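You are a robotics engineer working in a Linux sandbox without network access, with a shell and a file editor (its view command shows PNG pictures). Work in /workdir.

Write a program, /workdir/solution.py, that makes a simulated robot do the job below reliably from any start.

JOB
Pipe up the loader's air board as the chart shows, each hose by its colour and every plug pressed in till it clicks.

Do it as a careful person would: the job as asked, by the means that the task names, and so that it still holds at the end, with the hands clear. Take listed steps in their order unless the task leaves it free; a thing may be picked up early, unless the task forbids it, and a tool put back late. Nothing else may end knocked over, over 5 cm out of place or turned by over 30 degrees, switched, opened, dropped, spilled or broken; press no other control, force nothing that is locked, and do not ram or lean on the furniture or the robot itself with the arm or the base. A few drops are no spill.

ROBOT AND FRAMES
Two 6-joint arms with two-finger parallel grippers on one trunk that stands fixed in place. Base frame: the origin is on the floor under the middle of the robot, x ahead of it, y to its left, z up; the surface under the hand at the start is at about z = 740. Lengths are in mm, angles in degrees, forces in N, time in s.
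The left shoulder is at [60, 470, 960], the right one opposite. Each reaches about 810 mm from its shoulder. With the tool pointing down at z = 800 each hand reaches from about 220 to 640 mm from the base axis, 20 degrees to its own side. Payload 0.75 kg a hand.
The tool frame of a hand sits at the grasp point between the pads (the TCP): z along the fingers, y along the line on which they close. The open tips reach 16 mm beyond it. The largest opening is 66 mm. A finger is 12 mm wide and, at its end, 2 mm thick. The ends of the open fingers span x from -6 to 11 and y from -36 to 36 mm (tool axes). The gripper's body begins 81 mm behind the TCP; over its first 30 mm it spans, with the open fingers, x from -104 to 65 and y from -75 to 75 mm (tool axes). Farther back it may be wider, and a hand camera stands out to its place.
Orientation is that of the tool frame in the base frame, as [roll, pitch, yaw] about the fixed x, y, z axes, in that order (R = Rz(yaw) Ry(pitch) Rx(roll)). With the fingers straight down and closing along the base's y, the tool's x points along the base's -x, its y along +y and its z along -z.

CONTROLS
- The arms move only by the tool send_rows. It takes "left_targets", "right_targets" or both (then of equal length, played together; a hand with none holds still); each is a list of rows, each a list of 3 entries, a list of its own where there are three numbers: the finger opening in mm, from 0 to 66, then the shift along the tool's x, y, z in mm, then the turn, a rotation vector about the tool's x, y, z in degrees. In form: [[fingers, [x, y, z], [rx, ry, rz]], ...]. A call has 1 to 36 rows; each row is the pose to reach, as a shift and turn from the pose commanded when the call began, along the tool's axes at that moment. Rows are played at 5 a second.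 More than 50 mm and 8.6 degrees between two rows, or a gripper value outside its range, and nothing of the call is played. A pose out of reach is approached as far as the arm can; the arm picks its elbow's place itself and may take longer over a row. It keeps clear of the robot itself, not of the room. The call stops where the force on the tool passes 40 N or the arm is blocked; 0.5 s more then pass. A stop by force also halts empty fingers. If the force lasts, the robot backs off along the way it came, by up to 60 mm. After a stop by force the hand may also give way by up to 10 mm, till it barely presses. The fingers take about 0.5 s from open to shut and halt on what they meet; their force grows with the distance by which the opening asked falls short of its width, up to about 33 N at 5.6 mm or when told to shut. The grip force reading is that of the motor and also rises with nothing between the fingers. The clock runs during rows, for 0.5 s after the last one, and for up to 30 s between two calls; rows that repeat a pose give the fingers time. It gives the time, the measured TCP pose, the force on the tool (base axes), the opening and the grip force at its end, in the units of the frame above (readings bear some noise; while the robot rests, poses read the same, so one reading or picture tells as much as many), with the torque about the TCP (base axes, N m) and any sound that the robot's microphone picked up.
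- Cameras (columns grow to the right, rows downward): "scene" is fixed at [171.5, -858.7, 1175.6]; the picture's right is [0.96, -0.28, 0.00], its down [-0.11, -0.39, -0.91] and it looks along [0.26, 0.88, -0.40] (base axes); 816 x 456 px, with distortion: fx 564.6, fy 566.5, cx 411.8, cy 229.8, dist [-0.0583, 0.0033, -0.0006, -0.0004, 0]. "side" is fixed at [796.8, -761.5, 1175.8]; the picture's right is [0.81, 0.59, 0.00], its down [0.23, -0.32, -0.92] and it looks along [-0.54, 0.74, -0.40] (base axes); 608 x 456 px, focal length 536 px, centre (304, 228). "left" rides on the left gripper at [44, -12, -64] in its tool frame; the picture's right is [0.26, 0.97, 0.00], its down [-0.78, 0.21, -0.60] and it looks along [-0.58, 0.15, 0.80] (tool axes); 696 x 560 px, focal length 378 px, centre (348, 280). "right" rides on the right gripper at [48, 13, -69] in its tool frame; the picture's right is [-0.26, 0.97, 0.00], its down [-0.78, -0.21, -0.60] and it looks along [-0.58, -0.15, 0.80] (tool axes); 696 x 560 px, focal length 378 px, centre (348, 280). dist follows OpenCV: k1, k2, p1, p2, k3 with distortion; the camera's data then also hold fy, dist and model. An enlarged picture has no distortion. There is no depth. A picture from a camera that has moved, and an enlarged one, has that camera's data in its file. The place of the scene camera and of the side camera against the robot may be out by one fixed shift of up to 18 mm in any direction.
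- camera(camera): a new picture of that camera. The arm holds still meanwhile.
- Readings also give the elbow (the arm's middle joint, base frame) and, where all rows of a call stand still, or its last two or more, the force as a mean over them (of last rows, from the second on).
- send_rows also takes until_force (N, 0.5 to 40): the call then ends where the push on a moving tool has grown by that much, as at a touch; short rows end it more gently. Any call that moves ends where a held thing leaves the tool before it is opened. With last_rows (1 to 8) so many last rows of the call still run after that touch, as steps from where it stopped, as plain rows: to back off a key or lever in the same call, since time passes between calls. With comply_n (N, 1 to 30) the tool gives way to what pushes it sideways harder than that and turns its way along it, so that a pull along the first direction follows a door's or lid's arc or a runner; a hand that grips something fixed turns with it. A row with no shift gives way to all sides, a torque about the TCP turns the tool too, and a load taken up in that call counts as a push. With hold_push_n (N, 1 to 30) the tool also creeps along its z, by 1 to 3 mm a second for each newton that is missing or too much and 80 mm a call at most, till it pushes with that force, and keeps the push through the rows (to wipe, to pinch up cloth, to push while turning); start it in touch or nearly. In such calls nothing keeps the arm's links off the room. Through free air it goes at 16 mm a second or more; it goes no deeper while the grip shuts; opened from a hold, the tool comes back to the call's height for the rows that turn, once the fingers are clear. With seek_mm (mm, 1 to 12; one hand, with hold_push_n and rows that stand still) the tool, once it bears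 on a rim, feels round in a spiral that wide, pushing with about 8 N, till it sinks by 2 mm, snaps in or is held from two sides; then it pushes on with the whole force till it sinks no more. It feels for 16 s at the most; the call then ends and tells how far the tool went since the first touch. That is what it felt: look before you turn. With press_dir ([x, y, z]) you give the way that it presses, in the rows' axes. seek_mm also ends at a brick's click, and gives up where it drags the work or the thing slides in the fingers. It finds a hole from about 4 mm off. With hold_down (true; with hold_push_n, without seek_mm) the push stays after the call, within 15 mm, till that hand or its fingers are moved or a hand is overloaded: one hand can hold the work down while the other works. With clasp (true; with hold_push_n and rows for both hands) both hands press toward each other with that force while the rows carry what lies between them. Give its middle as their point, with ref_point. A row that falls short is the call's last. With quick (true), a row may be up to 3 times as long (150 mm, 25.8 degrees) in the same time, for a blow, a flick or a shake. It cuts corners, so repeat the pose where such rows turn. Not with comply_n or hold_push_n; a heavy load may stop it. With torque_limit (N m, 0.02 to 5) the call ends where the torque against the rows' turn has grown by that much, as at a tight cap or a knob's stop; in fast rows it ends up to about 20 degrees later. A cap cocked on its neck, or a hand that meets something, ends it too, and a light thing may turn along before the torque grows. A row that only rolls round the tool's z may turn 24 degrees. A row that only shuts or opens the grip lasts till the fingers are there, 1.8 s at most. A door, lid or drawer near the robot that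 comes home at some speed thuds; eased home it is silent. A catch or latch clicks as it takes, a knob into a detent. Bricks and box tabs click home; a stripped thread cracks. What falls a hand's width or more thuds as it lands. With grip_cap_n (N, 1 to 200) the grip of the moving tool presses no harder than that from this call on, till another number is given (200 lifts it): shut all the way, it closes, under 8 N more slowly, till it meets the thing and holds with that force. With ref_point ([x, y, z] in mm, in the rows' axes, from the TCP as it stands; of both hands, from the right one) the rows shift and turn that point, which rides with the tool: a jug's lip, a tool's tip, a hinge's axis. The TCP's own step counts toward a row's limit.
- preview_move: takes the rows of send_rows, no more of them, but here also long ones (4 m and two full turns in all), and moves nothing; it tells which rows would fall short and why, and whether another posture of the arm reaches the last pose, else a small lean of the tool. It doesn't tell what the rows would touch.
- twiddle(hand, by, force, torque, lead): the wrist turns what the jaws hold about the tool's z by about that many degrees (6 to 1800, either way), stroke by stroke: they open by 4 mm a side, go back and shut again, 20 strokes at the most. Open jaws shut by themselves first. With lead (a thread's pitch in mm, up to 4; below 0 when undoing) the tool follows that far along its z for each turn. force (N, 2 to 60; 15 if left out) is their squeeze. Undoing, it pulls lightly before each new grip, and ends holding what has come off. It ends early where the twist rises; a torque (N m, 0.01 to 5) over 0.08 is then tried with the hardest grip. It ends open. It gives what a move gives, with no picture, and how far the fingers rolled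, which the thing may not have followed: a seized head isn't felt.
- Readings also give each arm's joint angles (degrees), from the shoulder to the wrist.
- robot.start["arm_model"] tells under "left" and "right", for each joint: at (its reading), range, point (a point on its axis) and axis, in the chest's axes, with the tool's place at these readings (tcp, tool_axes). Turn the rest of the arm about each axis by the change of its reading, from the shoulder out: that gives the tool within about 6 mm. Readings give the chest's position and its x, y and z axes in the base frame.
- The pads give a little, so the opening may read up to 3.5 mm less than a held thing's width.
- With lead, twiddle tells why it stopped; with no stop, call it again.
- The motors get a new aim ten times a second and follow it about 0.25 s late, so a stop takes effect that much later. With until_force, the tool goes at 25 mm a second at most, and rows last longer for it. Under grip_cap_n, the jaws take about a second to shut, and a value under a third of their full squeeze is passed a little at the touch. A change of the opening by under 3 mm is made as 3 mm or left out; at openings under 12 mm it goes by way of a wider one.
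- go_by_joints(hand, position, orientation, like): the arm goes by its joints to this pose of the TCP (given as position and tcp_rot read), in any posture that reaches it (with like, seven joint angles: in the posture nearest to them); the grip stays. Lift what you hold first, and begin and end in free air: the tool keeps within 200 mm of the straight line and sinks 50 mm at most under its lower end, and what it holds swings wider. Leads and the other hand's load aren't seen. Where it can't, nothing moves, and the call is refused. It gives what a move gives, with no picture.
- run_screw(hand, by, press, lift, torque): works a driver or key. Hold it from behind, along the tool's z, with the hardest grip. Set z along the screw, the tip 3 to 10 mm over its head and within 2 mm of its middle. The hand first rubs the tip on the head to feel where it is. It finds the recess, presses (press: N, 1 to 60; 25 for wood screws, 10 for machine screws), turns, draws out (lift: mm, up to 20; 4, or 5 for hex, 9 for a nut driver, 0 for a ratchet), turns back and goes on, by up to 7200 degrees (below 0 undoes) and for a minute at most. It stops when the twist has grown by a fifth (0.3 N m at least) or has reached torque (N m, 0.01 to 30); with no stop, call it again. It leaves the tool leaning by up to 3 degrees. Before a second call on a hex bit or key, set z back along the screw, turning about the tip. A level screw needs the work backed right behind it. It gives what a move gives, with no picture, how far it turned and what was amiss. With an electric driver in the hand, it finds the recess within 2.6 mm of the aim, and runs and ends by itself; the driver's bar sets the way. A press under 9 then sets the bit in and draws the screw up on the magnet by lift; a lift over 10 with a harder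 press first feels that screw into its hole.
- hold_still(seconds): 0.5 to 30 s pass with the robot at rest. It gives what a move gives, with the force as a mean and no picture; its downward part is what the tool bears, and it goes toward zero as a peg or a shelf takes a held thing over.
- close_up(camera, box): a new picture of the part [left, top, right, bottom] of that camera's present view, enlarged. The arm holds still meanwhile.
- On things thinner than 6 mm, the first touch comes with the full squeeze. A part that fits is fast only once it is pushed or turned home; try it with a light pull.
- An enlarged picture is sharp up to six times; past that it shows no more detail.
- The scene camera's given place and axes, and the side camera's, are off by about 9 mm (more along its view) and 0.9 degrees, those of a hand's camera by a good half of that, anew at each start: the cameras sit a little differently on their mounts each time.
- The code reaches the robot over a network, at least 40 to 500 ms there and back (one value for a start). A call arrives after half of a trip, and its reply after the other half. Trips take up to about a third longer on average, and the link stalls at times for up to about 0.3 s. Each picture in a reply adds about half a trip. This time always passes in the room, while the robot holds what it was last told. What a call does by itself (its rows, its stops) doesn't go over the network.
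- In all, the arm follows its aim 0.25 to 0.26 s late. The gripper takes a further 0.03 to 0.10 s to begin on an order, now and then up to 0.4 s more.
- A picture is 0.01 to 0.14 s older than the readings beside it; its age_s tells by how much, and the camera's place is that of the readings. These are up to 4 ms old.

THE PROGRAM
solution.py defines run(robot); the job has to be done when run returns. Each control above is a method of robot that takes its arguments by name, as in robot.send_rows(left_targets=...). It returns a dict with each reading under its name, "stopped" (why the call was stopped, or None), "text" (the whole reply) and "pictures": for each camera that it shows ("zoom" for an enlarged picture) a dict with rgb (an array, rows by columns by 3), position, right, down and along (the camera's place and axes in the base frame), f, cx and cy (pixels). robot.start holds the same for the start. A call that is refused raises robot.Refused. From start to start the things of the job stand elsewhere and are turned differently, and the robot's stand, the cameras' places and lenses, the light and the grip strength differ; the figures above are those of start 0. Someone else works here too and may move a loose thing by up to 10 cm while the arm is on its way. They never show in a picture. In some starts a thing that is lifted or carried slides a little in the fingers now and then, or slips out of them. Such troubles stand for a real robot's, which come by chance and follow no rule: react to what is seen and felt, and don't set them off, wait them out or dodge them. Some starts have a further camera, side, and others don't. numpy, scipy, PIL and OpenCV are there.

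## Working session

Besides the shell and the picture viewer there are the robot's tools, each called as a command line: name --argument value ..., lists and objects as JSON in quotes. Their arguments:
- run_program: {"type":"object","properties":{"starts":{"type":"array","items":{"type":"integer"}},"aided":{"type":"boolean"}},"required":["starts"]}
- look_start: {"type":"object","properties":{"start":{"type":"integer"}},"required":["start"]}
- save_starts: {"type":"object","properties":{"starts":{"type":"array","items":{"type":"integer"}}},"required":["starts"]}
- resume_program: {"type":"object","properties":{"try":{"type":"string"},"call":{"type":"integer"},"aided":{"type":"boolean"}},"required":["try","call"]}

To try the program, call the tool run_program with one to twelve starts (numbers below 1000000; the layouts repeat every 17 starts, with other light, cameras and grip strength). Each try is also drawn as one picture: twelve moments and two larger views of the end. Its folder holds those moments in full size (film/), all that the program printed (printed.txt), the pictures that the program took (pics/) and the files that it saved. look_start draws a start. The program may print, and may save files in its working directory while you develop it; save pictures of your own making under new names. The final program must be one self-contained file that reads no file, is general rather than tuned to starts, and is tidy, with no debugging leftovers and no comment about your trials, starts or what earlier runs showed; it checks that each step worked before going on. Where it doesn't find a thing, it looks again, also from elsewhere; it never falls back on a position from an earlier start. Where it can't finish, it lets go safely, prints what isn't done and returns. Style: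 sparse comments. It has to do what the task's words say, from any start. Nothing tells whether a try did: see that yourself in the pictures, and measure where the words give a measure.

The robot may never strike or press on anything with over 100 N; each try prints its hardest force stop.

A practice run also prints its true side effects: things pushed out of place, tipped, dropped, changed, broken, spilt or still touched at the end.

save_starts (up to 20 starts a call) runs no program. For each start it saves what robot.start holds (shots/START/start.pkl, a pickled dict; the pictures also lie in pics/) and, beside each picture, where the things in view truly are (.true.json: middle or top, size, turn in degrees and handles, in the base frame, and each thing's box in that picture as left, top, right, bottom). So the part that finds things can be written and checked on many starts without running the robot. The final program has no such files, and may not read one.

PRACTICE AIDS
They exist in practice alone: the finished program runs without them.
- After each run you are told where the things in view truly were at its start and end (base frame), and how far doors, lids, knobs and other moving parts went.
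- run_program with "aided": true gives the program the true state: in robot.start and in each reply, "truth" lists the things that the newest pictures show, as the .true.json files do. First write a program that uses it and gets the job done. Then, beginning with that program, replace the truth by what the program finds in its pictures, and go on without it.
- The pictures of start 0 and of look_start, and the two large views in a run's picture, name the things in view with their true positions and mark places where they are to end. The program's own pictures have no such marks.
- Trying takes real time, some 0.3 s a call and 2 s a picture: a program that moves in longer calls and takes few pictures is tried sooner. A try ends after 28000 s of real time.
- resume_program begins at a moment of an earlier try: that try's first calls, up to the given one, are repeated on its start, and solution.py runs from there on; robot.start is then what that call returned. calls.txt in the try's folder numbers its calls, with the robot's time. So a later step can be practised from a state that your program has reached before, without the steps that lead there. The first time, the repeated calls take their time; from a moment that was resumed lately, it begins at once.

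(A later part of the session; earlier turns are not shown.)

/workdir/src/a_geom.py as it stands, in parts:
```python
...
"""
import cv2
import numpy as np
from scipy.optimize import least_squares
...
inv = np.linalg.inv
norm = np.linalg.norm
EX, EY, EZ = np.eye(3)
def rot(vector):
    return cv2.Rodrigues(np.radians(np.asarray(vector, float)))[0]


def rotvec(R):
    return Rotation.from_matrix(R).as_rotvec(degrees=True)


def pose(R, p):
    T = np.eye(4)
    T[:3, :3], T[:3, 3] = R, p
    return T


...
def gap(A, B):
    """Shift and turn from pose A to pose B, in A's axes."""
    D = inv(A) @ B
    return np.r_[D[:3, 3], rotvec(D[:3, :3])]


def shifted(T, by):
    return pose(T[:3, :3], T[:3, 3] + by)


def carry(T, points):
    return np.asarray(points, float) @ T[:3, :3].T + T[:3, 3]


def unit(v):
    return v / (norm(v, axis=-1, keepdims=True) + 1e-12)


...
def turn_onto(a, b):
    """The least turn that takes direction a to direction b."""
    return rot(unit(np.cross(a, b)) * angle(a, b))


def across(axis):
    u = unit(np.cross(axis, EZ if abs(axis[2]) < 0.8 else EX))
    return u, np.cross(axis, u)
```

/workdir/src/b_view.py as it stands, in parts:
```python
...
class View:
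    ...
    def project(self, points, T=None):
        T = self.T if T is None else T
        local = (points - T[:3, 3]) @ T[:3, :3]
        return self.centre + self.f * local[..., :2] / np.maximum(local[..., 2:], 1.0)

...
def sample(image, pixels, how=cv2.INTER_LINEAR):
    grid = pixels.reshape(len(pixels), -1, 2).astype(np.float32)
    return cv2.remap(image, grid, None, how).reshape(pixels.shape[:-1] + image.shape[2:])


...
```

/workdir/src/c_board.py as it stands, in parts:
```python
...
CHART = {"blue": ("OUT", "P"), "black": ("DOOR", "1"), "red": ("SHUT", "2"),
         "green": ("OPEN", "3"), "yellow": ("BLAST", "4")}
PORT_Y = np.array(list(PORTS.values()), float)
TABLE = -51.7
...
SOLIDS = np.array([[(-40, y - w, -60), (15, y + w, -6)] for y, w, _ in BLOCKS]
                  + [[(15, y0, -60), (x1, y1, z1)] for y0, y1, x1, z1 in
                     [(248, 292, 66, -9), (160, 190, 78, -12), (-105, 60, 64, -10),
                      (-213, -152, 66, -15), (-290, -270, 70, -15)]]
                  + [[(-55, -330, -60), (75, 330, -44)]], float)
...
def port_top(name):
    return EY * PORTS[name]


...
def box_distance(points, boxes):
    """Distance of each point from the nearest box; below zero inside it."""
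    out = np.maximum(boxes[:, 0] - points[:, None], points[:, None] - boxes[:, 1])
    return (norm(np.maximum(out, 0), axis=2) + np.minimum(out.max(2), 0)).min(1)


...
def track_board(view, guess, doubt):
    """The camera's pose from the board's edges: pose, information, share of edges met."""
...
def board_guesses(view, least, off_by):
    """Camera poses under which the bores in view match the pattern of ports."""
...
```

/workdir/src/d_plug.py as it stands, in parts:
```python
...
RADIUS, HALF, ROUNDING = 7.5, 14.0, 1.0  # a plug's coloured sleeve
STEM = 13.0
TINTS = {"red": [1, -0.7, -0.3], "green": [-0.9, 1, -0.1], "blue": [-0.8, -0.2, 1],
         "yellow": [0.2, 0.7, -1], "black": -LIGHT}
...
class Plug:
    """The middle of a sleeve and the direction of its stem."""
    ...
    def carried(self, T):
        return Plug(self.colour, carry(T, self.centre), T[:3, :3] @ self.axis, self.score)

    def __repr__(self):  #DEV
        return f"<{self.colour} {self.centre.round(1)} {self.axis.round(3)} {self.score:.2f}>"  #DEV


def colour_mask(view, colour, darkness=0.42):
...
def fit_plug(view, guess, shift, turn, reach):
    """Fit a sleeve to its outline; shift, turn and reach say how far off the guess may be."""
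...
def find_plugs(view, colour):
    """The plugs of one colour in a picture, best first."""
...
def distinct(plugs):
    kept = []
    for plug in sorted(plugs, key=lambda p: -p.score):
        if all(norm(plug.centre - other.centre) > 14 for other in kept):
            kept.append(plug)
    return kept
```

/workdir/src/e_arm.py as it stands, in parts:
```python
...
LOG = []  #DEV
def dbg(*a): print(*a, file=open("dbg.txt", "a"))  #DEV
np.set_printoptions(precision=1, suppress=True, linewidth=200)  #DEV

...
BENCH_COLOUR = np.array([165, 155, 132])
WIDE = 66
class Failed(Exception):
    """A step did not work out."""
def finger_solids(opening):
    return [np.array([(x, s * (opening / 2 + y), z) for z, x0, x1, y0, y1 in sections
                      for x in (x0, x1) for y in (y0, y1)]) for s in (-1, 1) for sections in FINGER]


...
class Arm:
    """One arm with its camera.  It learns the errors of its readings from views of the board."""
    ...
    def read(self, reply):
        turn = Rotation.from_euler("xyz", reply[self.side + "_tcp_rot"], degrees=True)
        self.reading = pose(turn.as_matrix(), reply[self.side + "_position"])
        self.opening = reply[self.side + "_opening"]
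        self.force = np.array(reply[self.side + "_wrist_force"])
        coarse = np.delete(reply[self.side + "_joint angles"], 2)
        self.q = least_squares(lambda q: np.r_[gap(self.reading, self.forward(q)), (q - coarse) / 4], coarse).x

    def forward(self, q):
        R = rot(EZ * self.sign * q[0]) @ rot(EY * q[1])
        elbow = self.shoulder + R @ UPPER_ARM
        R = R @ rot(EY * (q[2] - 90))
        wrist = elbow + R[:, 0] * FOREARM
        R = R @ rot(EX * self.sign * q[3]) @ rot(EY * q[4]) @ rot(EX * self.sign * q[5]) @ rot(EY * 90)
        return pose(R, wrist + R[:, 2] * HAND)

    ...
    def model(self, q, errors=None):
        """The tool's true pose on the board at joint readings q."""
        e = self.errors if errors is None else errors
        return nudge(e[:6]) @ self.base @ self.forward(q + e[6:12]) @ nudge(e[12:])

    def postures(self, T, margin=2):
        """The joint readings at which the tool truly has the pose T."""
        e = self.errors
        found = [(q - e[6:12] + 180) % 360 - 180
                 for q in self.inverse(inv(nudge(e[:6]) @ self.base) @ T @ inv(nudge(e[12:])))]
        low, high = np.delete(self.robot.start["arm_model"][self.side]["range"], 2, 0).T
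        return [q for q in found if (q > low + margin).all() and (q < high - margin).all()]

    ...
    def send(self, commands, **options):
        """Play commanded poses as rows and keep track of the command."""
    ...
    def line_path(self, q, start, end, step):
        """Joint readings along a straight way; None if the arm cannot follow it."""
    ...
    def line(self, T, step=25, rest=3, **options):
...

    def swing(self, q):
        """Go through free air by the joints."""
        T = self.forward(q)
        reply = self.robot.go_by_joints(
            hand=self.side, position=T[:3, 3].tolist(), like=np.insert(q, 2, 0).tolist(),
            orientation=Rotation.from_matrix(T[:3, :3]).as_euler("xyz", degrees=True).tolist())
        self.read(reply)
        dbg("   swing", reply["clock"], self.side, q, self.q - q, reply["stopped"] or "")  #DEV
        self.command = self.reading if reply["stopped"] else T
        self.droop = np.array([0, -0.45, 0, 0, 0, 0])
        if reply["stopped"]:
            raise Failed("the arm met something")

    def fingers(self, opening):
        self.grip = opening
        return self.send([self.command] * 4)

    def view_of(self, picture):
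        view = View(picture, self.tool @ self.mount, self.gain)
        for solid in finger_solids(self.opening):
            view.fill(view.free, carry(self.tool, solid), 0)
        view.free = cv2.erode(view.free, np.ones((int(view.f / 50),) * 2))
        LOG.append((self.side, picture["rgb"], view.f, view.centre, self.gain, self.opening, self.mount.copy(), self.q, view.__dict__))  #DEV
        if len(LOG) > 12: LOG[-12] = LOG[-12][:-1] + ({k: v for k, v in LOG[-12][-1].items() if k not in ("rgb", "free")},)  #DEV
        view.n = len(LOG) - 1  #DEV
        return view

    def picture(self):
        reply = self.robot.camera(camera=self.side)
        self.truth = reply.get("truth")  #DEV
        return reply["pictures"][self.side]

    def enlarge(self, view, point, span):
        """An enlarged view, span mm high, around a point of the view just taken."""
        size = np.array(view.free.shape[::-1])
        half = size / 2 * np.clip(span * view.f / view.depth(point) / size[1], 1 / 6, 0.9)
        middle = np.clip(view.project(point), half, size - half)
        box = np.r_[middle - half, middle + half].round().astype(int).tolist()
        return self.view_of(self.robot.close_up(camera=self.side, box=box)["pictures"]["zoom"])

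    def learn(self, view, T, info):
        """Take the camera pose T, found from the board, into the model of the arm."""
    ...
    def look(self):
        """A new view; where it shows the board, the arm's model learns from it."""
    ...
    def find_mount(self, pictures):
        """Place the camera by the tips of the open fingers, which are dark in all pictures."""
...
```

View /workdir/tmp/a.png

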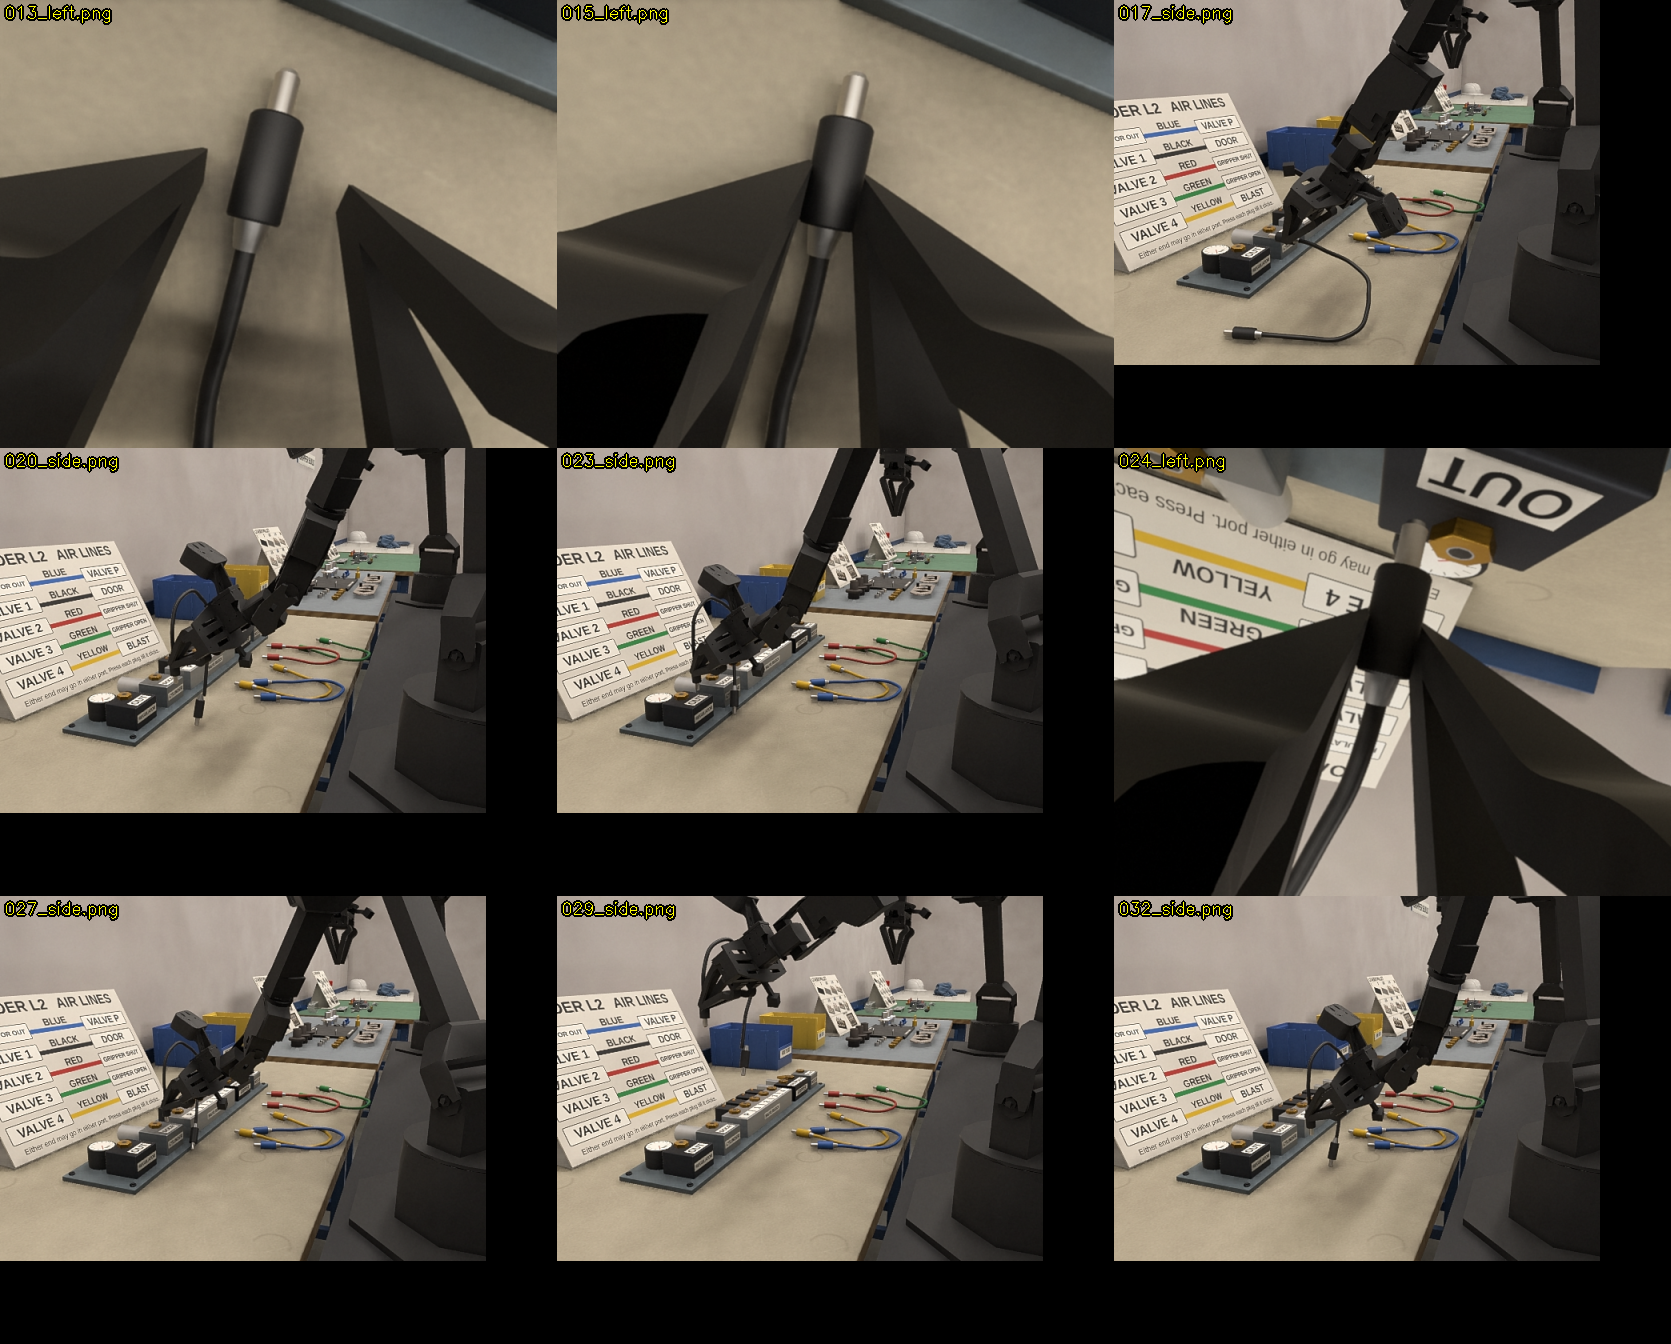

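```bash
cd /workdir && cat > src/f_room.py <<'EOF'
from e_arm import *  #DEV

GRIP_POINT = np.array([2.5, 0, 11.5])  # where a held plug's axis crosses the pads
HAND_BOXES = np.array([[(-27, -75, -112), (28, 75, -81)], [(28, -26, -88), (62, 26, -56)],
                       [(-104, -25, -125), (-27, 25, -84)], [(-115, -25, -135), (-27, 25, -110)],
                       [(-42, -42, -240), (42, 42, -112)]], float)
CHART_X = 130
PLATFORM = np.array([[(-500, -900, 0), (185, 900, 838)]], float)  # in the robot's frame


def aim(azimuth, tilt, flipped=False):
    """Tool axes, tilted from straight down toward the azimuth; flipped puts the camera on top."""
    return rot(EZ * azimuth) @ rot(EY * (180 - tilt)) @ rot(EZ * 180 * flipped)


def grasp_pose(plug, slant, closing):
    """The tool pose that holds a plug slant degrees off the fingers, its stem on the camera's side."""
    y = unit(closing - plug.axis * (closing @ plug.axis))
    R = np.array([np.cross(y, plug.axis), y, plug.axis]).T @ rot(EY * -slant)
    return pose(R, plug.centre - plug.axis * 2 - R @ GRIP_POINT)


def upright_pose(held, azimuth, tip):
    """The tool pose that stands a held plug on its tip at a point."""
    R = aim(azimuth, 0) @ turn_onto(held.axis, EZ)
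    return pose(R, tip - R @ held.tip)


def backed_off(T, by):
    return shifted(T, -T[:3, 2] * by)


def box_corners(boxes):
    return np.array([(x, y, z) for xs, ys, zs in boxes.transpose(0, 2, 1) for x in xs for y in ys for z in zs])


@lru_cache(None)
def hand_shape(opening):
    """The hand as boxes, and its outermost corners."""
    solids = finger_solids(opening)
    parts = solids[1::2]
    for wedge in solids[::2]:
        cuts = np.linspace(wedge[:4], wedge[4:], 15)[[0, 1, 2, 4, 7, 10, 14]]
        parts += [np.r_[a, b] for a, b in zip(cuts, cuts[1:])]
    return (np.r_[HAND_BOXES, [(p.min(0), p.max(0)) for p in parts]],
            np.concatenate(solids + [box_corners(HAND_BOXES)]))


def hand_distance(T, opening, points):
    local = carry(inv(T), np.reshape(points, (-1, 3)))
    local = local[(np.abs(local - [-25, 0, -110]) < [125, 110, 165]).all(1)]
    return box_distance(local, hand_shape(opening)[0]).min(initial=35)


def board_points():
    points = [(x, y, high[2]) for low, high in SOLIDS
              for x in np.linspace(low[0], high[0], 4) for y in np.linspace(low[1], high[1], int(high[1] - low[1]) // 8 + 2)]
    return np.r_[points, [EY * y + rot(EZ * a) @ EX * 10 for y in PORT_Y for a in range(0, 360, 60)]]


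BOARD_POINTS = board_points()


def seated_plug(colour, port):
    return Plug(colour, port_top(port) + EZ * SEATED, -EZ)


def hose_curve(a, b):
    """The rough course of a hose between two plugs."""
    t = np.linspace(0, 1, 30)[:, None]
    ends = [plug.centre - plug.axis * 22 for plug in (a, b)]
    for bow in range(40, 220, 10):
        curve = ((1 - t) ** 2 * ((1 + 2 * t) * ends[0] - 3 * t * bow * a.axis)
                 + t ** 2 * ((3 - 2 * t) * ends[1] - 3 * (1 - t) * bow * b.axis))
        if norm(np.diff(curve, axis=0), axis=1).sum() > HOSE:
            break
    return curve


class Room:
    """What stands in the hands' way, and moves that keep clear of it."""

    def __init__(self):
        self.seated = {}  # port: colour

    def arches(self):
        curves = [hose_curve(*(seated_plug(colour, port) for port in ports))
                  for colour, ports in CHART.items() if all(port in self.seated for port in ports)]
        return np.reshape(curves, (-1, 3))

    def clearance(self, arm, T, opening, gripping=None):
        """The hand's distance from all that is rigid; the fingertips may come down to the table."""
        own = hand_shape(opening)[1]
        corners = carry(T, own)
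        plugs = [port_top(port) + EZ * z for port in self.seated if port != gripping for z in (7, 17, 27, 37)]
        return min(hand_distance(T, opening, BOARD_POINTS), hand_distance(T, opening, plugs) - RADIUS,
                   (corners[:, 2] - TABLE + 8 * (own[:, 2] > 0)).min(), CHART_X - corners[:, 0].max(),
                   box_distance(carry(inv(arm.base), corners), PLATFORM).min())

    def overhead(self, arm, q):
        """The posture nearest to q with the tool hanging straight down, high in front of the board."""
        y = np.clip(arm.model(q)[1, 3], -400, 400)
        for _ in range(30):
            found = [p for turn in (0, 90) for p in arm.postures(pose(aim(turn, 0), [-170, y, 200])) if p[4] > 0]
            if found:
                high = found[0]
                R = arm.model(high)[:3, :3].T @ arm.model(q)[:3, :3]
                roll = high[5] + arm.sign * rotvec(turn_onto(R[:, 2], EZ) @ R)[2]
                high[5] = np.clip(q[3] + q[5] + (roll - q[3] - q[5] + 180) % 360 - 180, -168, 168)
                return high
            y -= 25 * arm.sign
        raise Failed("there is no room above the table")

    def travel(self, arm, q):
        """Take the empty hand to a posture, by way of the height if need be."""
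        opening = round(arm.grip)
        hoses = np.reshape([port_top(port) + EZ * z for port in self.seated for z in (60, 90, 120)], (-1, 3))
        hoses = np.r_[hoses, self.arches()]

        def room(p):
            T = arm.model(p)
            return np.array([self.clearance(arm, T, opening), hand_distance(T, opening, hoses)])

        def clear(route):
            return all((room(p) >= needed).all() for a, b in zip([arm.q] + route, route)
                       for p in np.linspace(a, b, int(np.abs((b - a) / [3, 3, 3, 8, 6, 12]).max()) + 3)[1:-1])

        needed = np.min([room(arm.q) - 3, room(q) - 3, [25, 15]], 0)
        up, over = self.overhead(arm, arm.q), self.overhead(arm, q)
        for route in [q], [up, q], [over, q], [up, over, q]:
            if clear(route):
                return arm.swing(*route)
        needed[1] = -np.inf
        if not clear(route):
            raise Failed("there is no clear way for the hand")
        arm.swing(*route)

    def face(self, arm, point, distance, azimuth, tilt, flipped=False):
        """Point the hand's camera at a place, about as asked.  False if it cannot be done."""
        sight = arm.mount[:3, 3] + arm.mount[:3, :3] @ unit(np.array([0, -0.28, 1])) * distance
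        choices = []
        for turn in range(-60, 61, 10):
            for lean in (0, -10, 10, 20):
                R = aim(azimuth + turn, tilt + lean, flipped)
                T = pose(R, point - R @ sight)
                choices += [(abs(turn) + 2 * abs(lean) + strain(q) + 0.04 * norm(q - arm.q), q) for q in arm.postures(T, 4)]
        for _, q in sorted(choices, key=lambda choice: choice[0]):
            if self.clearance(arm, arm.model(q), WIDE) > 20 and hand_distance(arm.model(q), WIDE, self.arches()) > 10:
                self.travel(arm, q)
                return True
        return False


def strain(q):
    """How awkward a posture is: the wrist or the elbow nearly straight, the forearm rolled far."""
    return 0.3 * max(0, 22 - abs(q[4])) ** 2 + 1.5 * max(0, 40 - q[2]) + 0.3 * max(0, abs(q[3]) - 100)
EOF
python3 - <<'EOF'
import re
p='src/a_geom.py'; s=open(p).read()
s=s.replace('import cv2\n','from functools import lru_cache\n\nimport cv2\n'); open(p,'w').write(s)
p='src/d_plug.py'; s=open(p).read()
s=s.replace('STEM = 13.0\n','STEM, HOSE = 13.0, 290.0\nSEATED = 14.5  # height of a sleeve\'s middle over its port once it is home\n'); open(p,'w').write(s)
p='src/e_arm.py'; s=open(p).read()
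a=s.index('    def swing('); b=s.index('    def fingers(')
s=s[:a]+'''    def swing(self, *postures):
        """Go through free air by the joints."""
        for q in postures:
            T = self.forward(q)
            reply = self.robot.go_by_joints(
                hand=self.side, position=T[:3, 3].tolist(), like=np.insert(q, 2, 0).tolist(),
                orientation=Rotation.from_matrix(T[:3, :3]).as_euler("xyz", degrees=True).tolist())
            self.read(reply)
            dbg("   swing", reply["clock"], self.side, q, self.q - q, reply["stopped"] or "")  #DEV
            self.command = self.reading if reply["stopped"] else T
            self.droop = np.array([0, -0.45, 0, 0, 0, 0])
            if reply["stopped"]:
                raise Failed("the arm met something")

'''+s[b:]
open(p,'w').write(s)
EOF
cat > src/g_job.py <<'EOF'
from f_room import *  #DEV

PARKED = np.array([-10, -12, 100, 0, 90, 0.0])


class Job(Room):
    def __init__(self, robot):
        super().__init__()
        self.robot = robot
        self.arms = [Arm(robot, "left"), Arm(robot, "right")]

    def lock_on(self, arm, least, off_by):
        """Find the board in a new picture, however far off the arm's model still is."""
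        view = arm.view_of(arm.picture())
        fits = [track_board(view, T, 6) for T in board_guesses(view, least, off_by) + [view.T] * bool(arm.fixes)]
        T, info, met = max(fits, key=lambda fit: fit[2], default=(view.T, None, 0))
        dbg("   lock", view.n, [round(f[2], 2) for f in fits], gap(view.T, T))  #DEV
        if met < 0.45:
            return False
        if not arm.fixes:
            turn = rot(EZ * rotvec(T[:3, :3] @ view.T[:3, :3].T)[2])
            arm.base = pose(turn, (T[:3, 3] - turn @ view.eye) * [1, 1, 0]) @ arm.base
        arm.learn(view, T, info)
        return True

    def calibrate(self, arm):
        side = -arm.sign
        pictures = []
        for x, y in ((-130, 380), (-150, 260), (-110, 150)):
            self.face(arm, np.array([x, side * y, TABLE]), 340, 0, 35, True)
            pictures.append(arm.picture())
        arm.gain = BENCH_COLOUR / np.median([p["rgb"][120:280, 150:550] for p in pictures], (0, 1, 2))
        arm.find_mount(pictures)
        for x, y in ((0, 80), (0, 0), (-60, 160), (60, 100), (0, 260)):
            if self.face(arm, np.array([x, side * y, 0]), 300, 0, 40, True) and self.lock_on(arm, 5, 250):
                break
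        else:
            raise Failed("the air board is not found")
        for y, distance, azimuth, tilt, flipped in ((190, 230, 20, 50, True), (40, 210, -30, 60, True),
                                                    (170, 260, 0, 5, False), (30, 200, -25, 30, False),
                                                    (200, 200, 25, 35, False), (170, 180, -35, 45, False)):
            if self.face(arm, EY * side * y, distance, side * azimuth, tilt, flipped):
                self.lock_on(arm, 3, 40)
        dbg("calibrated", arm.side, len(arm.fixes), arm.gain * 100, arm.errors)  #DEV


def run(robot):
    job = Job(robot)
    try:
        job.arms[1].swing(PARKED)
        for arm in job.arms:
            job.calibrate(arm)
            for y in (250, 100):
                job.face(arm, EY * -arm.sign * y, 140, 0, 45)
                arm.look()
            job.travel(arm, PARKED)
    finally:  #DEV
        save_log()  #DEV
EOF
python3 - <<'EOF'
p='/workdir/src/e_arm.py'; s=open(p).read()
s=s.replace('''np.set_printoptions(precision=1''','''def save_log(): pickle.dump([l[:-1] + ({k: v for k, v in l[-1].items() if k not in ("rgb", "free")},) for l in LOG], open("log.pkl", "wb"))  #DEV
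np.set_printoptions(precision=1''')
s=s.replace('LOG.append((self.side, picture["rgb"],','LOG.append((self.side, cv2.imencode(".jpg", np.asarray(picture["rgb"], np.uint8), [1, 97, cv2.IMWRITE_JPEG_SAMPLING_FACTOR, cv2.IMWRITE_JPEG_SAMPLING_FACTOR_444])[1],')
open(p,'w').write(s)
EOF
cat > build.py <<'EOF'
import sys,glob,re
final='final' in sys.argv
parts=[]
files=sorted(glob.glob('/workdir/src/[a-w]_*.py'))+[a for a in sys.argv[1:] if a.endswith('.py')]
for f in files:
    L=[l for l in open(f) if not (re.match(r'from \w+ import \*',l) or (final and l.rstrip().endswith('#DEV')))]
    parts.append(''.join(L).strip('\n'))
s='\n\n\n'.join(parts)+'\n'
s=re.sub(r'\n{4,}','\n\n\n',s)
compile(s,'solution.py','exec')
open('/workdir/solution.py','w').write(s); print(len(s.splitlines()),'lines')
EOF
python3 build.py; df -h /workdir | tail -1; du -sh runs
```

```text
918 lines
/dev/vda        252G  2.0G   80G   3% /
351M	runs
```

run_program --starts '[1,9]'

```text
start 1: the program ran to its end; ended at 56 s after 52 calls; force stops 0; side effects: none; picture: runs/008_start1/film.png
truly, at the start (base frame, mm): blue air hose middle [301.0, 120.0, 744.0]; blue hose plug middle [394.0, 172.0, 747.0], turned -88.0 degrees; blue hose plug middle [397.0, 76.0, 747.0], turned -88.0 degrees; black air hose middle [331.0, 286.0, 744.0]; black hose plug middle [431.0, 322.0, 747.0], turned -97.0 degrees; black hose plug middle [419.0, 227.0, 747.0], turned -97.0 degrees; red air hose middle [314.0, -162.0, 744.0]; red hose plug middle [418.0, -144.0, 747.0], turned -107.0 degrees; red hose plug middle [390.0, -236.0, 747.0], turned -107.0 degrees; green air hose middle [278.0, -358.0, 744.0]; green hose plug middle [383.0, -351.0, 747.0], turned -113.0 degrees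; green hose plug middle [346.0, -439.0, 747.0], turned -113.0 degrees; yellow air hose middle [307.0, -14.0, 744.0]; yellow hose plug middle [411.0, 10.0, 747.0], turned -104.0 degrees; yellow hose plug middle [387.0, -84.0, 747.0], turned -104.0 degrees
truly, at the end (base frame, mm): blue air hose middle [301.0, 120.0, 744.0]; blue hose plug middle [394.0, 172.0, 747.0], turned -88.0 degrees; blue hose plug middle [397.0, 76.0, 747.0], turned -88.0 degrees; black air hose middle [331.0, 286.0, 744.0]; black hose plug middle [431.0, 322.0, 747.0], turned -97.0 degrees; black hose plug middle [419.0, 227.0, 747.0], turned -97.0 degrees; red air hose middle [314.0, -162.0, 744.0]; red hose plug middle [418.0, -144.0, 747.0], turned -107.0 degrees; red hose plug middle [390.0, -236.0, 747.0], turned -107.0 degrees; green air hose middle [278.0, -358.0, 744.0]; green hose plug middle [383.0, -351.0, 747.0], turned -113.0 degrees; green hose plug middle [346.0, -439.0, 747.0], turned -113.0 degrees; yellow air hose middle [307.0, -14.0, 744.0]; yellow hose plug middle [411.0, 10.0, 747.0], turned -104.0 degrees; yellow hose plug middle [387.0, -84.0, 747.0], turned -104.0 degrees

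start 9: the program ran to its end; ended at 61 s after 52 calls; force stops 0; side effects: none; picture: runs/008_start9/film.png
truly, at the start (base frame, mm): blue air hose middle [284.0, 75.0, 746.0]; blue hose plug middle [352.0, 146.0, 747.0], turned -73.0 degrees; blue hose plug middle [388.0, 81.0, 748.0], turned -62.0 degrees; black air hose middle [338.0, 416.0, 744.0]; black hose plug middle [432.0, 466.0, 747.0], turned -89.0 degrees; black hose plug middle [433.0, 370.0, 747.0], turned -89.0 degrees; red air hose middle [328.0, -142.0, 749.0]; red hose plug middle [413.0, -92.0, 747.0], turned -79.0 degrees; red hose plug middle [431.0, -186.0, 747.0], turned -80.0 degrees; green air hose middle [257.0, -202.0, 744.0]; green hose plug middle [362.0, -192.0, 747.0], turned -112.0 degrees; green hose plug middle [327.0, -281.0, 747.0], turned -112.0 degrees; yellow air hose middle [303.0, 66.0, 744.0]; yellow hose plug middle [409.0, 102.0, 747.0], turned -100.0 degrees; yellow hose plug middle [377.0, -21.0, 747.0], turned -115.0 degrees
truly, at the end (base frame, mm): blue air hose middle [284.0, 75.0, 746.0]; blue hose plug middle [352.0, 146.0, 747.0], turned -73.0 degrees; blue hose plug middle [388.0, 81.0, 748.0], turned -62.0 degrees; black air hose middle [338.0, 416.0, 744.0]; black hose plug middle [432.0, 466.0, 747.0], turned -89.0 degrees; black hose plug middle [433.0, 370.0, 747.0], turned -89.0 degrees; red air hose middle [328.0, -142.0, 749.0]; red hose plug middle [413.0, -92.0, 747.0], turned -79.0 degrees; red hose plug middle [431.0, -186.0, 747.0], turned -80.0 degrees; green air hose middle [257.0, -202.0, 744.0]; green hose plug middle [362.0, -192.0, 747.0], turned -112.0 degrees; green hose plug middle [327.0, -281.0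, 747.0], turned -112.0 degrees; yellow air hose middle [303.0, 66.0, 744.0]; yellow hose plug middle [409.0, 102.0, 747.0], turned -100.0 degrees; yellow hose plug middle [377.0, -21.0, 747.0], turned -115.0 degrees
```

```bash
cd /workdir; head -22 runs/008_start1/dbg.txt; grep -v swing runs/008_start1/dbg.txt | tail -16;  grep -v swing runs/008_start9/dbg.txt
```

```text
   swing 1.6 right [-10. -12. 100.   0.  90.   0.] [ 0.4  1.8 -0.3 -0.2 -0.1  0.3] 
   swing 4.9 left [  25.4  -33.9  142.4  -21.9   41.3 -141.9] [ 0.3  1.  -0.1 -0.3  0.4  0.9] 
   swing 6.3 left [  55.7  -19.7  132.3  -36.9   52.2 -105. ] [-0.4 -0.2  0.9  0.4 -0.2 -0.3] 
   swing 7.6 left [  60.5    1.6  110.2  -37.3   55.5 -101.3] [-0.2  0.   1.   0.4 -0.1 -0.2] 
mount left [ 47.7 -13.  -69.4] [ 47.1 -16.7 -65.6] miss 0.09235955966142201
   swing 9.0 left [  55.8   21.8   81.9  -38.9   57.9 -108.3] [ 0.2  0.2  0.9  0.4 -0.1  0.1] 
   lock 0 [np.float64(0.66), np.float64(0.66), np.float64(0.66)] [-35.7  -8.4 -10.7   2.4  -1.1   3.2]
   swing 10.4 left [ 58.1  31.8  86.4 -53.2  64.8 -73. ] [-0.2  0.2 -0.2  0.6 -0.3 -0.3] 
   lock 1 [np.float64(0.71)] [-1.1  1.1  1.1 -0.3 -0.1  0.2]
   swing 12.5 left [  53.4   30.   104.5 -116.1   24.7  -45. ] [ 0.2  2.3 -0.3  0.6  0.1 -0.1] 
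   lock 2 [np.float64(0.72), np.float64(0.2), np.float64(0.72)] [ 0.7  0.7 -0.3 -0.2 -0.2  0.1]
   swing 15.7 left [40.4 39.8 47.8 -0.1 89.6 42.1] [ 0.2  0.4  0.9 -0.2 -0.2 -0.1] 
   lock 3 [np.float64(0.72), np.float64(0.15), np.float64(0.72)] [-0.3 -1.4 -0.5 -0.1 -0.1 -0. ]
   swing 17.5 left [ 51.7  39.2  69.1 -15.6  47.2  38.4] [-0.2  0.9  0.   0.2  0.2  0.4] 
   lock 4 [np.float64(0.78), np.float64(0.78)] [-0.2  0.1 -0.2  0.  -0.  -0. ]
   swing 19.1 left [ 52.7  36.7  76.9 -35.3  65.3  96. ] [-0.2  2.7 -0.1  0.5 -0.5 -0.3] 
   lock 5 [np.float64(0.77)] [ 0.1 -0.3 -0.4  0.  -0.  -0. ]
   swing 20.8 left [ 46.9  24.4 110.4 -74.6  23.9 102. ] [ 0.3  2.6 -0.4 -0.   0.7  0.4] 
   lock 6 [np.float64(0.68)] [-0.3  0.1 -0.4  0.   0.  -0. ]
calibrated left 7 [ 90.7 101.3 110.9] [-3.8  4.5 -1.6  0.2 -0.1  1.5 -0.4  0.1 -0.1 -3.  -1.  -0.8  0.9 -0.   0.   0.2 -0.1  0.1]
   swing 21.9 left [ 41.2  27.  110.1 -75.3  29.8 110.3] [ 0.3  0.3  0.2  0.4 -0.2 -0.5] 
   look 7 left met 0.72 [ 0.1 -0.2  0.6 -0.   0.  -0. ]
   lock 5 [np.float64(0.77)] [ 0.1 -0.3 -0.4  0.  -0.  -0. ]
   lock 6 [np.float64(0.68)] [-0.3  0.1 -0.4  0.   0.  -0. ]
calibrated left 7 [ 90.7 101.3 110.9] [-3.8  4.5 -1.6  0.2 -0.1  1.5 -0.4  0.1 -0.1 -3.  -1.  -0.8  0.9 -0.   0.   0.2 -0.1  0.1]
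   look 7 left met 0.72 [ 0.1 -0.2  0.6 -0.   0.  -0. ]
   look 8 left met 0.71 [-0.3 -0.3 -0.2 -0.  -0.  -0. ]
mount right [ 47.7  12.3 -70.2] [ 44.6  11.5 -60.9] miss 0.34287111503743295
   lock 9 [np.float64(0.63), np.float64(0.63), np.float64(0.63)] [-45.9   2.8   8.4  -0.   -0.8   2.5]
   lock 10 [np.float64(0.64), np.float64(0.64)] [-2.2 -3.4 -0.8  0.7 -0.6 -0.2]
   lock 11 [np.float64(0.7), np.float64(0.7)] [ 0.4  0.  -1.3 -0.1 -0.   0.1]
   lock 12 [np.float64(0.69), np.float64(0.68)] [-0.2 -1.2 -0.4  0.   0.2  0.1]
   lock 13 [np.float64(0.76), np.float64(0.76)] [ 0.2 -0.1 -0.4  0.1 -0.  -0. ]
   lock 14 [np.float64(0.69), np.float64(0.69)] [ 0.1  0.2 -0.1  0.1  0.1  0. ]
   lock 15 [np.float64(0.63)] [ 0.3  0.3 -0.   0.1 -0.1  0. ]
calibrated right 7 [100.6 101.3 105.6] [ 2.   2.9 -1.3 -0.1 -0.   1.8  0.5 -0.1  0.   0.2  0.7  2.1  0.7  0.1  0.1 -0.1  0.1  0.2]
   look 16 right met 0.67 [ 0.3  0.   0.2 -0.  -0.1  0. ]
   look 17 right met 0.67 [ 0.1 -0.2 -0.3  0.  -0.   0. ]
mount left [ 47.7 -12.9 -69.4] [ 43.1 -10.2 -59.4] miss 0.2350662111605221
   lock 0 [np.float64(0.56), np.float64(0.56), np.float64(0.56)] [60.8 14.5  1.1  4.3  2.3  0.1]
   lock 1 [np.float64(0.7)] [-2.7  6.9 -0.7  1.7  1.7  1.8]
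   lock 2 [np.float64(0.66), np.float64(0.66)] [ 0.8  1.3  0.3 -0.3  0.2  0. ]
   lock 3 [np.float64(0.65), np.float64(0.17), np.float64(0.65)] [ 0.1 -0.9  0.2  0.1 -0.3 -0. ]
   lock 4 [np.float64(0.73), np.float64(0.73)] [ 0.  -0.4 -0.1  0.2 -0.2 -0.1]
   lock 5 [np.float64(0.74)] [ 0.3  0.2 -0.2  0.1  0.1 -0.1]
   lock 6 [np.float64(0.66)] [ 0.   0.6 -0.1  0.   0.2  0.1]
calibrated left 7 [104.4 106.9 107.3] [-3.8 -0.5 -3.9  0.4  0.1 -1.5  0.5 -0.3  0.2 -4.8 -1.2  4.9  0.7 -0.   0.2  0.1  0.4 -0.3]
   look 7 left met 0.70 [ 0.1 -0.4  0.2  0.  -0.1 -0. ]
   look 8 left met 0.70 [-0.1 -0.1  0.1  0.1  0.   0.1]
mount right [ 47.3  12.7 -69.8] [ 48.   10.5 -69.7] miss 0.04033045999863648
   lock 9 [np.float64(0.67), np.float64(0.67), np.float64(0.67)] [38.8 -9.5 -7.9  1.6  1.  -2.6]
   lock 10 [np.float64(0.76), np.float64(0.76)] [ 1.5 -0.4  1.  -0.6  0.5  0.1]
   lock 11 [np.float64(0.76), np.float64(0.76)] [-1.2  1.8 -0.1 -0.6  0.  -0. ]
   lock 12 [np.float64(0.71), np.float64(0.71)] [-0.4 -0.5 -0.2 -0.1  0.5  0.3]
   lock 13 [np.float64(0.79), np.float64(0.79)] [ 0.   0.1 -0.   0.   0.  -0. ]
   lock 14 [np.float64(0.71), np.float64(0.71)] [-0.  -0.1 -0.4 -0.  -0.2  0. ]
   lock 15 [np.float64(0.66)] [ 0.2 -0.3 -0.1 -0.1  0.2 -0.1]
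calibrated right 7 [98.2 96.9 95.7] [-0.8 -4.2  3.3 -0.1 -0.3 -1.4 -0.5  0.2  0.5 -1.6 -1.5 -1.   0.8 -0.1  0.5 -0.5  0.1 -0.1]
   look 16 right met 0.70 [ 0.1 -0.5  0.5 -0.2 -0.3  0.1]
   look 17 right met 0.72 [ 0.5 -0.1 -0.4  0.   0.1  0.1]
```

```bash
cd /workdir && python3 - <<'EOF'
s=open('src/g_job.py').read()
a=s.index('def run(robot)')
s=s[:a].replace('round(f[2], 2)','int(f[2] * 100)').replace('class Job(Room):','class Eyes(Room):\n    """Finds the board and the plugs."""\n').rstrip()+'''

    def survey(self, arm, spots):
        """Plugs that lie on the table, the colours whose hose is uncovered, and points on all hoses."""
        plugs, uncovered, litter = [], set(), []
        for x, y in spots:
            if not self.face(arm, np.array([x, -arm.sign * y, TABLE]), 320, 0, 28, True):
                continue
            view = arm.look()
            for colour in self.open_colours():
                found = [p for p in find_plugs(view, colour) if p.centre[0] < -45 and p.centre[2] < TABLE + 45
                         and self.on_table(arm, p.centre)]
                labels = cv2.connectedComponents(colour_mask(view, colour))[1].astype(np.float32)
                if len(found) == 2:
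                    necks = view.project(np.array([p.centre - p.axis * 28 for p in found]))
                    a, b = sample(cv2.dilate(labels, np.ones((5, 5))), necks, cv2.INTER_NEAREST)
                    if a == b > 0:
                        uncovered.add(colour)
                plugs += found
                view.plugs = getattr(view, "plugs", []) + [(p.colour, p.centre, p.axis, p.score) for p in found]  #DEV
        return distinct(plugs), uncovered

    def on_table(self, arm, points):
        return carry(inv(arm.base), points)[..., 0] > 215

    def open_colours(self):
        return [colour for colour, ports in CHART.items() if not all(port in self.seated for port in ports)]
'''
open('src/g_eyes.py','w').write(s)
EOF
rm src/g_job.py
cat > src/h_job.py <<'EOF'
from g_eyes import *  #DEV

OPEN = 28
STANDOFF = 45


class Job(Eyes):
    def grasps(self, arm, plug):
        found = []
        for slant in (55, 45, 65, 75):
            for spin in np.arange(0, 360, 7.5):
                T = grasp_pose(plug, slant, rot(plug.axis * spin) @ across(plug.axis)[0])
                if T[2, 2] > -0.1:
                    continue
                room = self.clearance(arm, T, OPEN)
                if room < 4:
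                    continue
                for q in arm.postures(backed_off(T, STANDOFF), 6):
                    path = arm.line_path(q, backed_off(T, STANDOFF), T, 25)
                    if path:
                        found.append((abs(slant - 55) + 4 * max(0, 15 - room) + strain(q) + strain(path[-1]), slant, T, q))
        return sorted(found, key=lambda g: g[0])

    def sight(self, arm, plug, shift, turn, reach):
        view = arm.look()
        plug = fit_plug(view, plug, shift, turn, reach)
        view.plugs = [(plug.colour, plug.centre, plug.axis, plug.score)]  #DEV
        dbg("   sight", view.n, plug, "in hand", plug.carried(inv(arm.tool)))  #DEV
        return plug

    def pick(self, arm, plug, slant, T, q):
        arm.fingers(OPEN)
        self.travel(arm, q)
        for back in (15, 0, None):
            plug = self.sight(arm, plug, 5, 10, 5)
            if back is None:
                break
            T = grasp_pose(plug, slant, T[:3, 1])
            arm.line(backed_off(T, back))
        arm.fingers(0)
        dbg("gripped", arm.opening)
        plug = self.sight(arm, plug, 3, 8, 3)
        return plug.carried(inv(arm.tool))

    def insert(self, arm, held, port, azimuth):
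        for height in (12, 4):
            for _ in range(4):
                held = self.sight(arm, held.carried(arm.tool), 2, 5, 3).carried(inv(arm.tool))
                tip = port_top(port) + EZ * height
                dbg("   off", carry(arm.tool, held.tip) - tip)
                if norm(carry(arm.tool, held.tip) - tip) < height / 5:
                    break
                arm.line(upright_pose(held, azimuth, tip))
        view = arm.look(); arm.enlarge(view, port_top(port) + EZ * 15, 60)
        deep = min(arm.postures(shifted(arm.model(arm.q), -EZ * 15)), key=lambda q: norm(q - arm.q))
        way = unit(carry(arm.forward(deep), held.tip) - carry(arm.reading, held.tip)) @ arm.command[:3, :3]
        reply = arm.send([arm.command] * 5, hold_push_n=25, seek_mm=4, press_dir=way.tolist())
        dbg(reply["text"], list(reply))
        self.sight(arm, held.carried(arm.tool), 4, 8, 4)
        view = arm.look(); arm.enlarge(view, port_top(port) + EZ * 15, 60)


def run(robot):
    job = Job(robot)
    try:
        job.arms[1].swing(PARKED)
        arm = job.arms[0]
        job.calibrate(arm)
        plugs, unc = job.survey(arm, [(-190, 60), (-190, 230), (-190, 400)])
        dbg(plugs, unc)
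        plug = min([p for p in plugs if p.colour == "black"], key=lambda p: p.centre[1])
        _, slant, T, q = job.grasps(arm, plug)[0]
        held = job.pick(arm, plug, slant, T, q)
        arm.line(shifted(arm.tool, EZ * 100))
        port, az = "DOOR", -35
        T = upright_pose(held, az, port_top(port) + [-60, 0, 110])
        q = min(arm.postures(T), key=strain)
        arm.swing(job.overhead(arm, arm.q)); robot.camera(camera="side")
        arm.swing(job.overhead(arm, q)); robot.camera(camera="side")
        arm.swing(q); robot.camera(camera="side")
        arm.line(upright_pose(held, az, port_top(port) + [-30, 0, 25])); robot.camera(camera="side")
        job.insert(arm, held, port, az); robot.camera(camera="side")
        arm.command = arm.reading
        arm.fingers(OPEN)
        arm.line(backed_off(arm.tool, 60)); robot.camera(camera="side")
        job.sight(arm, seated_plug("black", port), 5, 8, 5)
        arm.line(backed_off(arm.tool, 60)); robot.camera(camera="side"); arm.look()
    finally:  #DEV
        save_log()  #DEV
EOF
sed -i 's/return f"<{self.colour} {self.centre.round(1)} {self.axis.round(3)} {self.score:.2f}>"/return f"<{self.colour} {self.centre.round(1)} {(self.axis * 100).round().astype(int)} {self.score:.2f}>"/' src/d_plug.py
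python3 build.py; for i in $(seq 0 19); do ls shots/$i/pics | grep -q side && echo -n "$i "; done
```

```text
1021 lines
0 1 2 3 4 5 6 7 8 9 10 11 12 13 14 15 16 17 18 19 
```

run_program --starts '[9]'

```text
start 9: the program crashed; ended at 43 s after 33 calls; force stops 1, the hardest at 40 N; side effects: none; picture: runs/009_start9/film.png
truly, at the start (base frame, mm): blue air hose middle [284.0, 75.0, 746.0]; blue hose plug middle [352.0, 146.0, 747.0], turned -73.0 degrees; blue hose plug middle [388.0, 81.0, 748.0], turned -62.0 degrees; black air hose middle [338.0, 416.0, 744.0]; black hose plug middle [432.0, 466.0, 747.0], turned -89.0 degrees; black hose plug middle [433.0, 370.0, 747.0], turned -89.0 degrees; red air hose middle [328.0, -142.0, 749.0]; red hose plug middle [413.0, -92.0, 747.0], turned -79.0 degrees; red hose plug middle [431.0, -186.0, 747.0], turned -80.0 degrees; green air hose middle [257.0, -202.0, 744.0]; green hose plug middle [362.0, -192.0, 747.0], turned -112.0 degrees; green hose plug middle [327.0, -281.0, 747.0], turned -112.0 degrees; yellow air hose middle [303.0, 66.0, 744.0]; yellow hose plug middle [409.0, 102.0, 747.0], turned -100.0 degrees; yellow hose plug middle [377.0, -21.0, 747.0], turned -115.0 degrees
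truly, at the end (base frame, mm): blue air hose middle [284.0, 75.0, 746.0]; blue hose plug middle [352.0, 146.0, 747.0], turned -73.0 degrees; blue hose plug middle [388.0, 81.0, 748.0], turned -62.0 degrees; black air hose middle [338.0, 416.0, 744.0]; black hose plug middle [432.0, 466.0, 747.0], turned -89.0 degrees; black hose plug middle [433.0, 370.0, 747.0], turned -89.0 degrees; red air hose middle [328.0, -142.0, 749.0]; red hose plug middle [413.0, -92.0, 747.0], turned -79.0 degrees; red hose plug middle [431.0, -186.0, 747.0], turned -80.0 degrees; green air hose middle [257.0, -202.0, 744.0]; green hose plug middle [362.0, -192.0, 747.0], turned -112.0 degrees; green hose plug middle [327.0, -281.0, 747.0], turned -112.0 degrees; yellow air hose middle [303.0, 66.0, 744.0]; yellow hose plug middle [409.0, 102.0, 747.0], turned -100.0 degrees; yellow hose plug middle [377.0, -21.0, 747.0], turned -115.0 degrees; hose chart middle [776.0, 156.0, 873.0], turned -97.0 degrees
Traceback (most recent call last):
  File "solution.py", line 1005, in run
    held = job.pick(arm, plug, slant, T, q)
  File "solution.py", line 971, in pick
    arm.line(backed_off(T, back))
    ~~~~~~~~^^^^^^^^^^^^^^^^^^^^^
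  File "solution.py", line 613, in line
    raise Failed("the hand met something")
<run_path>.Failed: the hand met something
```

```bash
cd /workdir && tail -12 runs/009_start9/dbg.txt; tail -3 runs/009_start9/calls.txt | cut -c1-400; ls runs/009_start9/film
```

```text
   look 7 left met 0.00 [-0.  0.  0. -0. -0. -0.]
   swing 30.5 left [  47.8  -23.4  132.4  -20.4   55.7 -124. ] [ 0.2  1.4 -0.4  0.1  0.2  0.1] 
   look 8 left met 0.73 [-0.2  0.1 -0.4 -0.2  0.1 -0.1]
   swing 32.8 left [   6.7  -40.3  143.2   -5.2   52.3 -162.3] [ 0.2  1.  -0.2  0.1  0.5  0. ] 
   look 9 left met 0.77 [ 0.3 -0.2 -0.6 -0.1  0.1 -0. ]
[<blue [-185.5   94.8  -44.3] [96 29  0] 0.90>, <red [-123.5 -143.3  -46.4] [96 26  9] 0.85>, <black [-104.6  320.1  -44.2] [100   2  -1] 0.83>, <black [-106.4  416.1  -44.2] [100   2  -1] 0.83>, <blue [-148.5   26.2  -48.2] [89 46 -3] 0.78>, <yellow [-128.4   52.7  -43.3] [ 91 -17 -38] 0.76>, <yellow [-159.3  -71.2  -46.6] [ 84 -49 -22] 0.74>] {'black', 'blue'}
   swing 39.6 left [ 27.7  16.1 140.8  82.8 -21.  120.1] [-0.   0.1  0.5 -0.3  0.1  0. ] 
   look 10 left met 0.00 [-0.1  0.2  0.2 -0.1  0.1 -0.1]
   sight 10 <black [-104.1  320.7  -43.9] [100   2  -3] 0.90> in hand <black [10.1  0.6 57.4] [81 -1 59] 0.90>
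   look 11 left met 0.00 [-0.  0.  0.  0.  0. -0.]
   sight 11 <black [-103.8  320.7  -44.6] [100   2  -2] 0.89> in hand <black [11.  1. 27.] [84  0 55] 0.89>
   reply 42.9 {'stopped': 'stopped in row 4 (left hand): the force on the tool passed its limit at 40 N (the readings are from after the stop); the commanded pose is now the measured one', 'stops so far': '1, the hardest at 40 N', 'stopped in row 4 (left hand)': 'the force on the tool passed its limit at 40 N (the readings are from after the stop); the commanded pose is now the measured one'} [-0.6  0.4  5.6]
31 41.4 s send_rows
32 41.5 s camera
33 42.9 s send_rows
00_0s.png
01_5s.png
02_5s.png
03_12s.png
04_19s.png
05_19s.png
06_25s.png
07_25s.png
08_30s.png
09_40s.png
10_40s.png
11_43s.png
```

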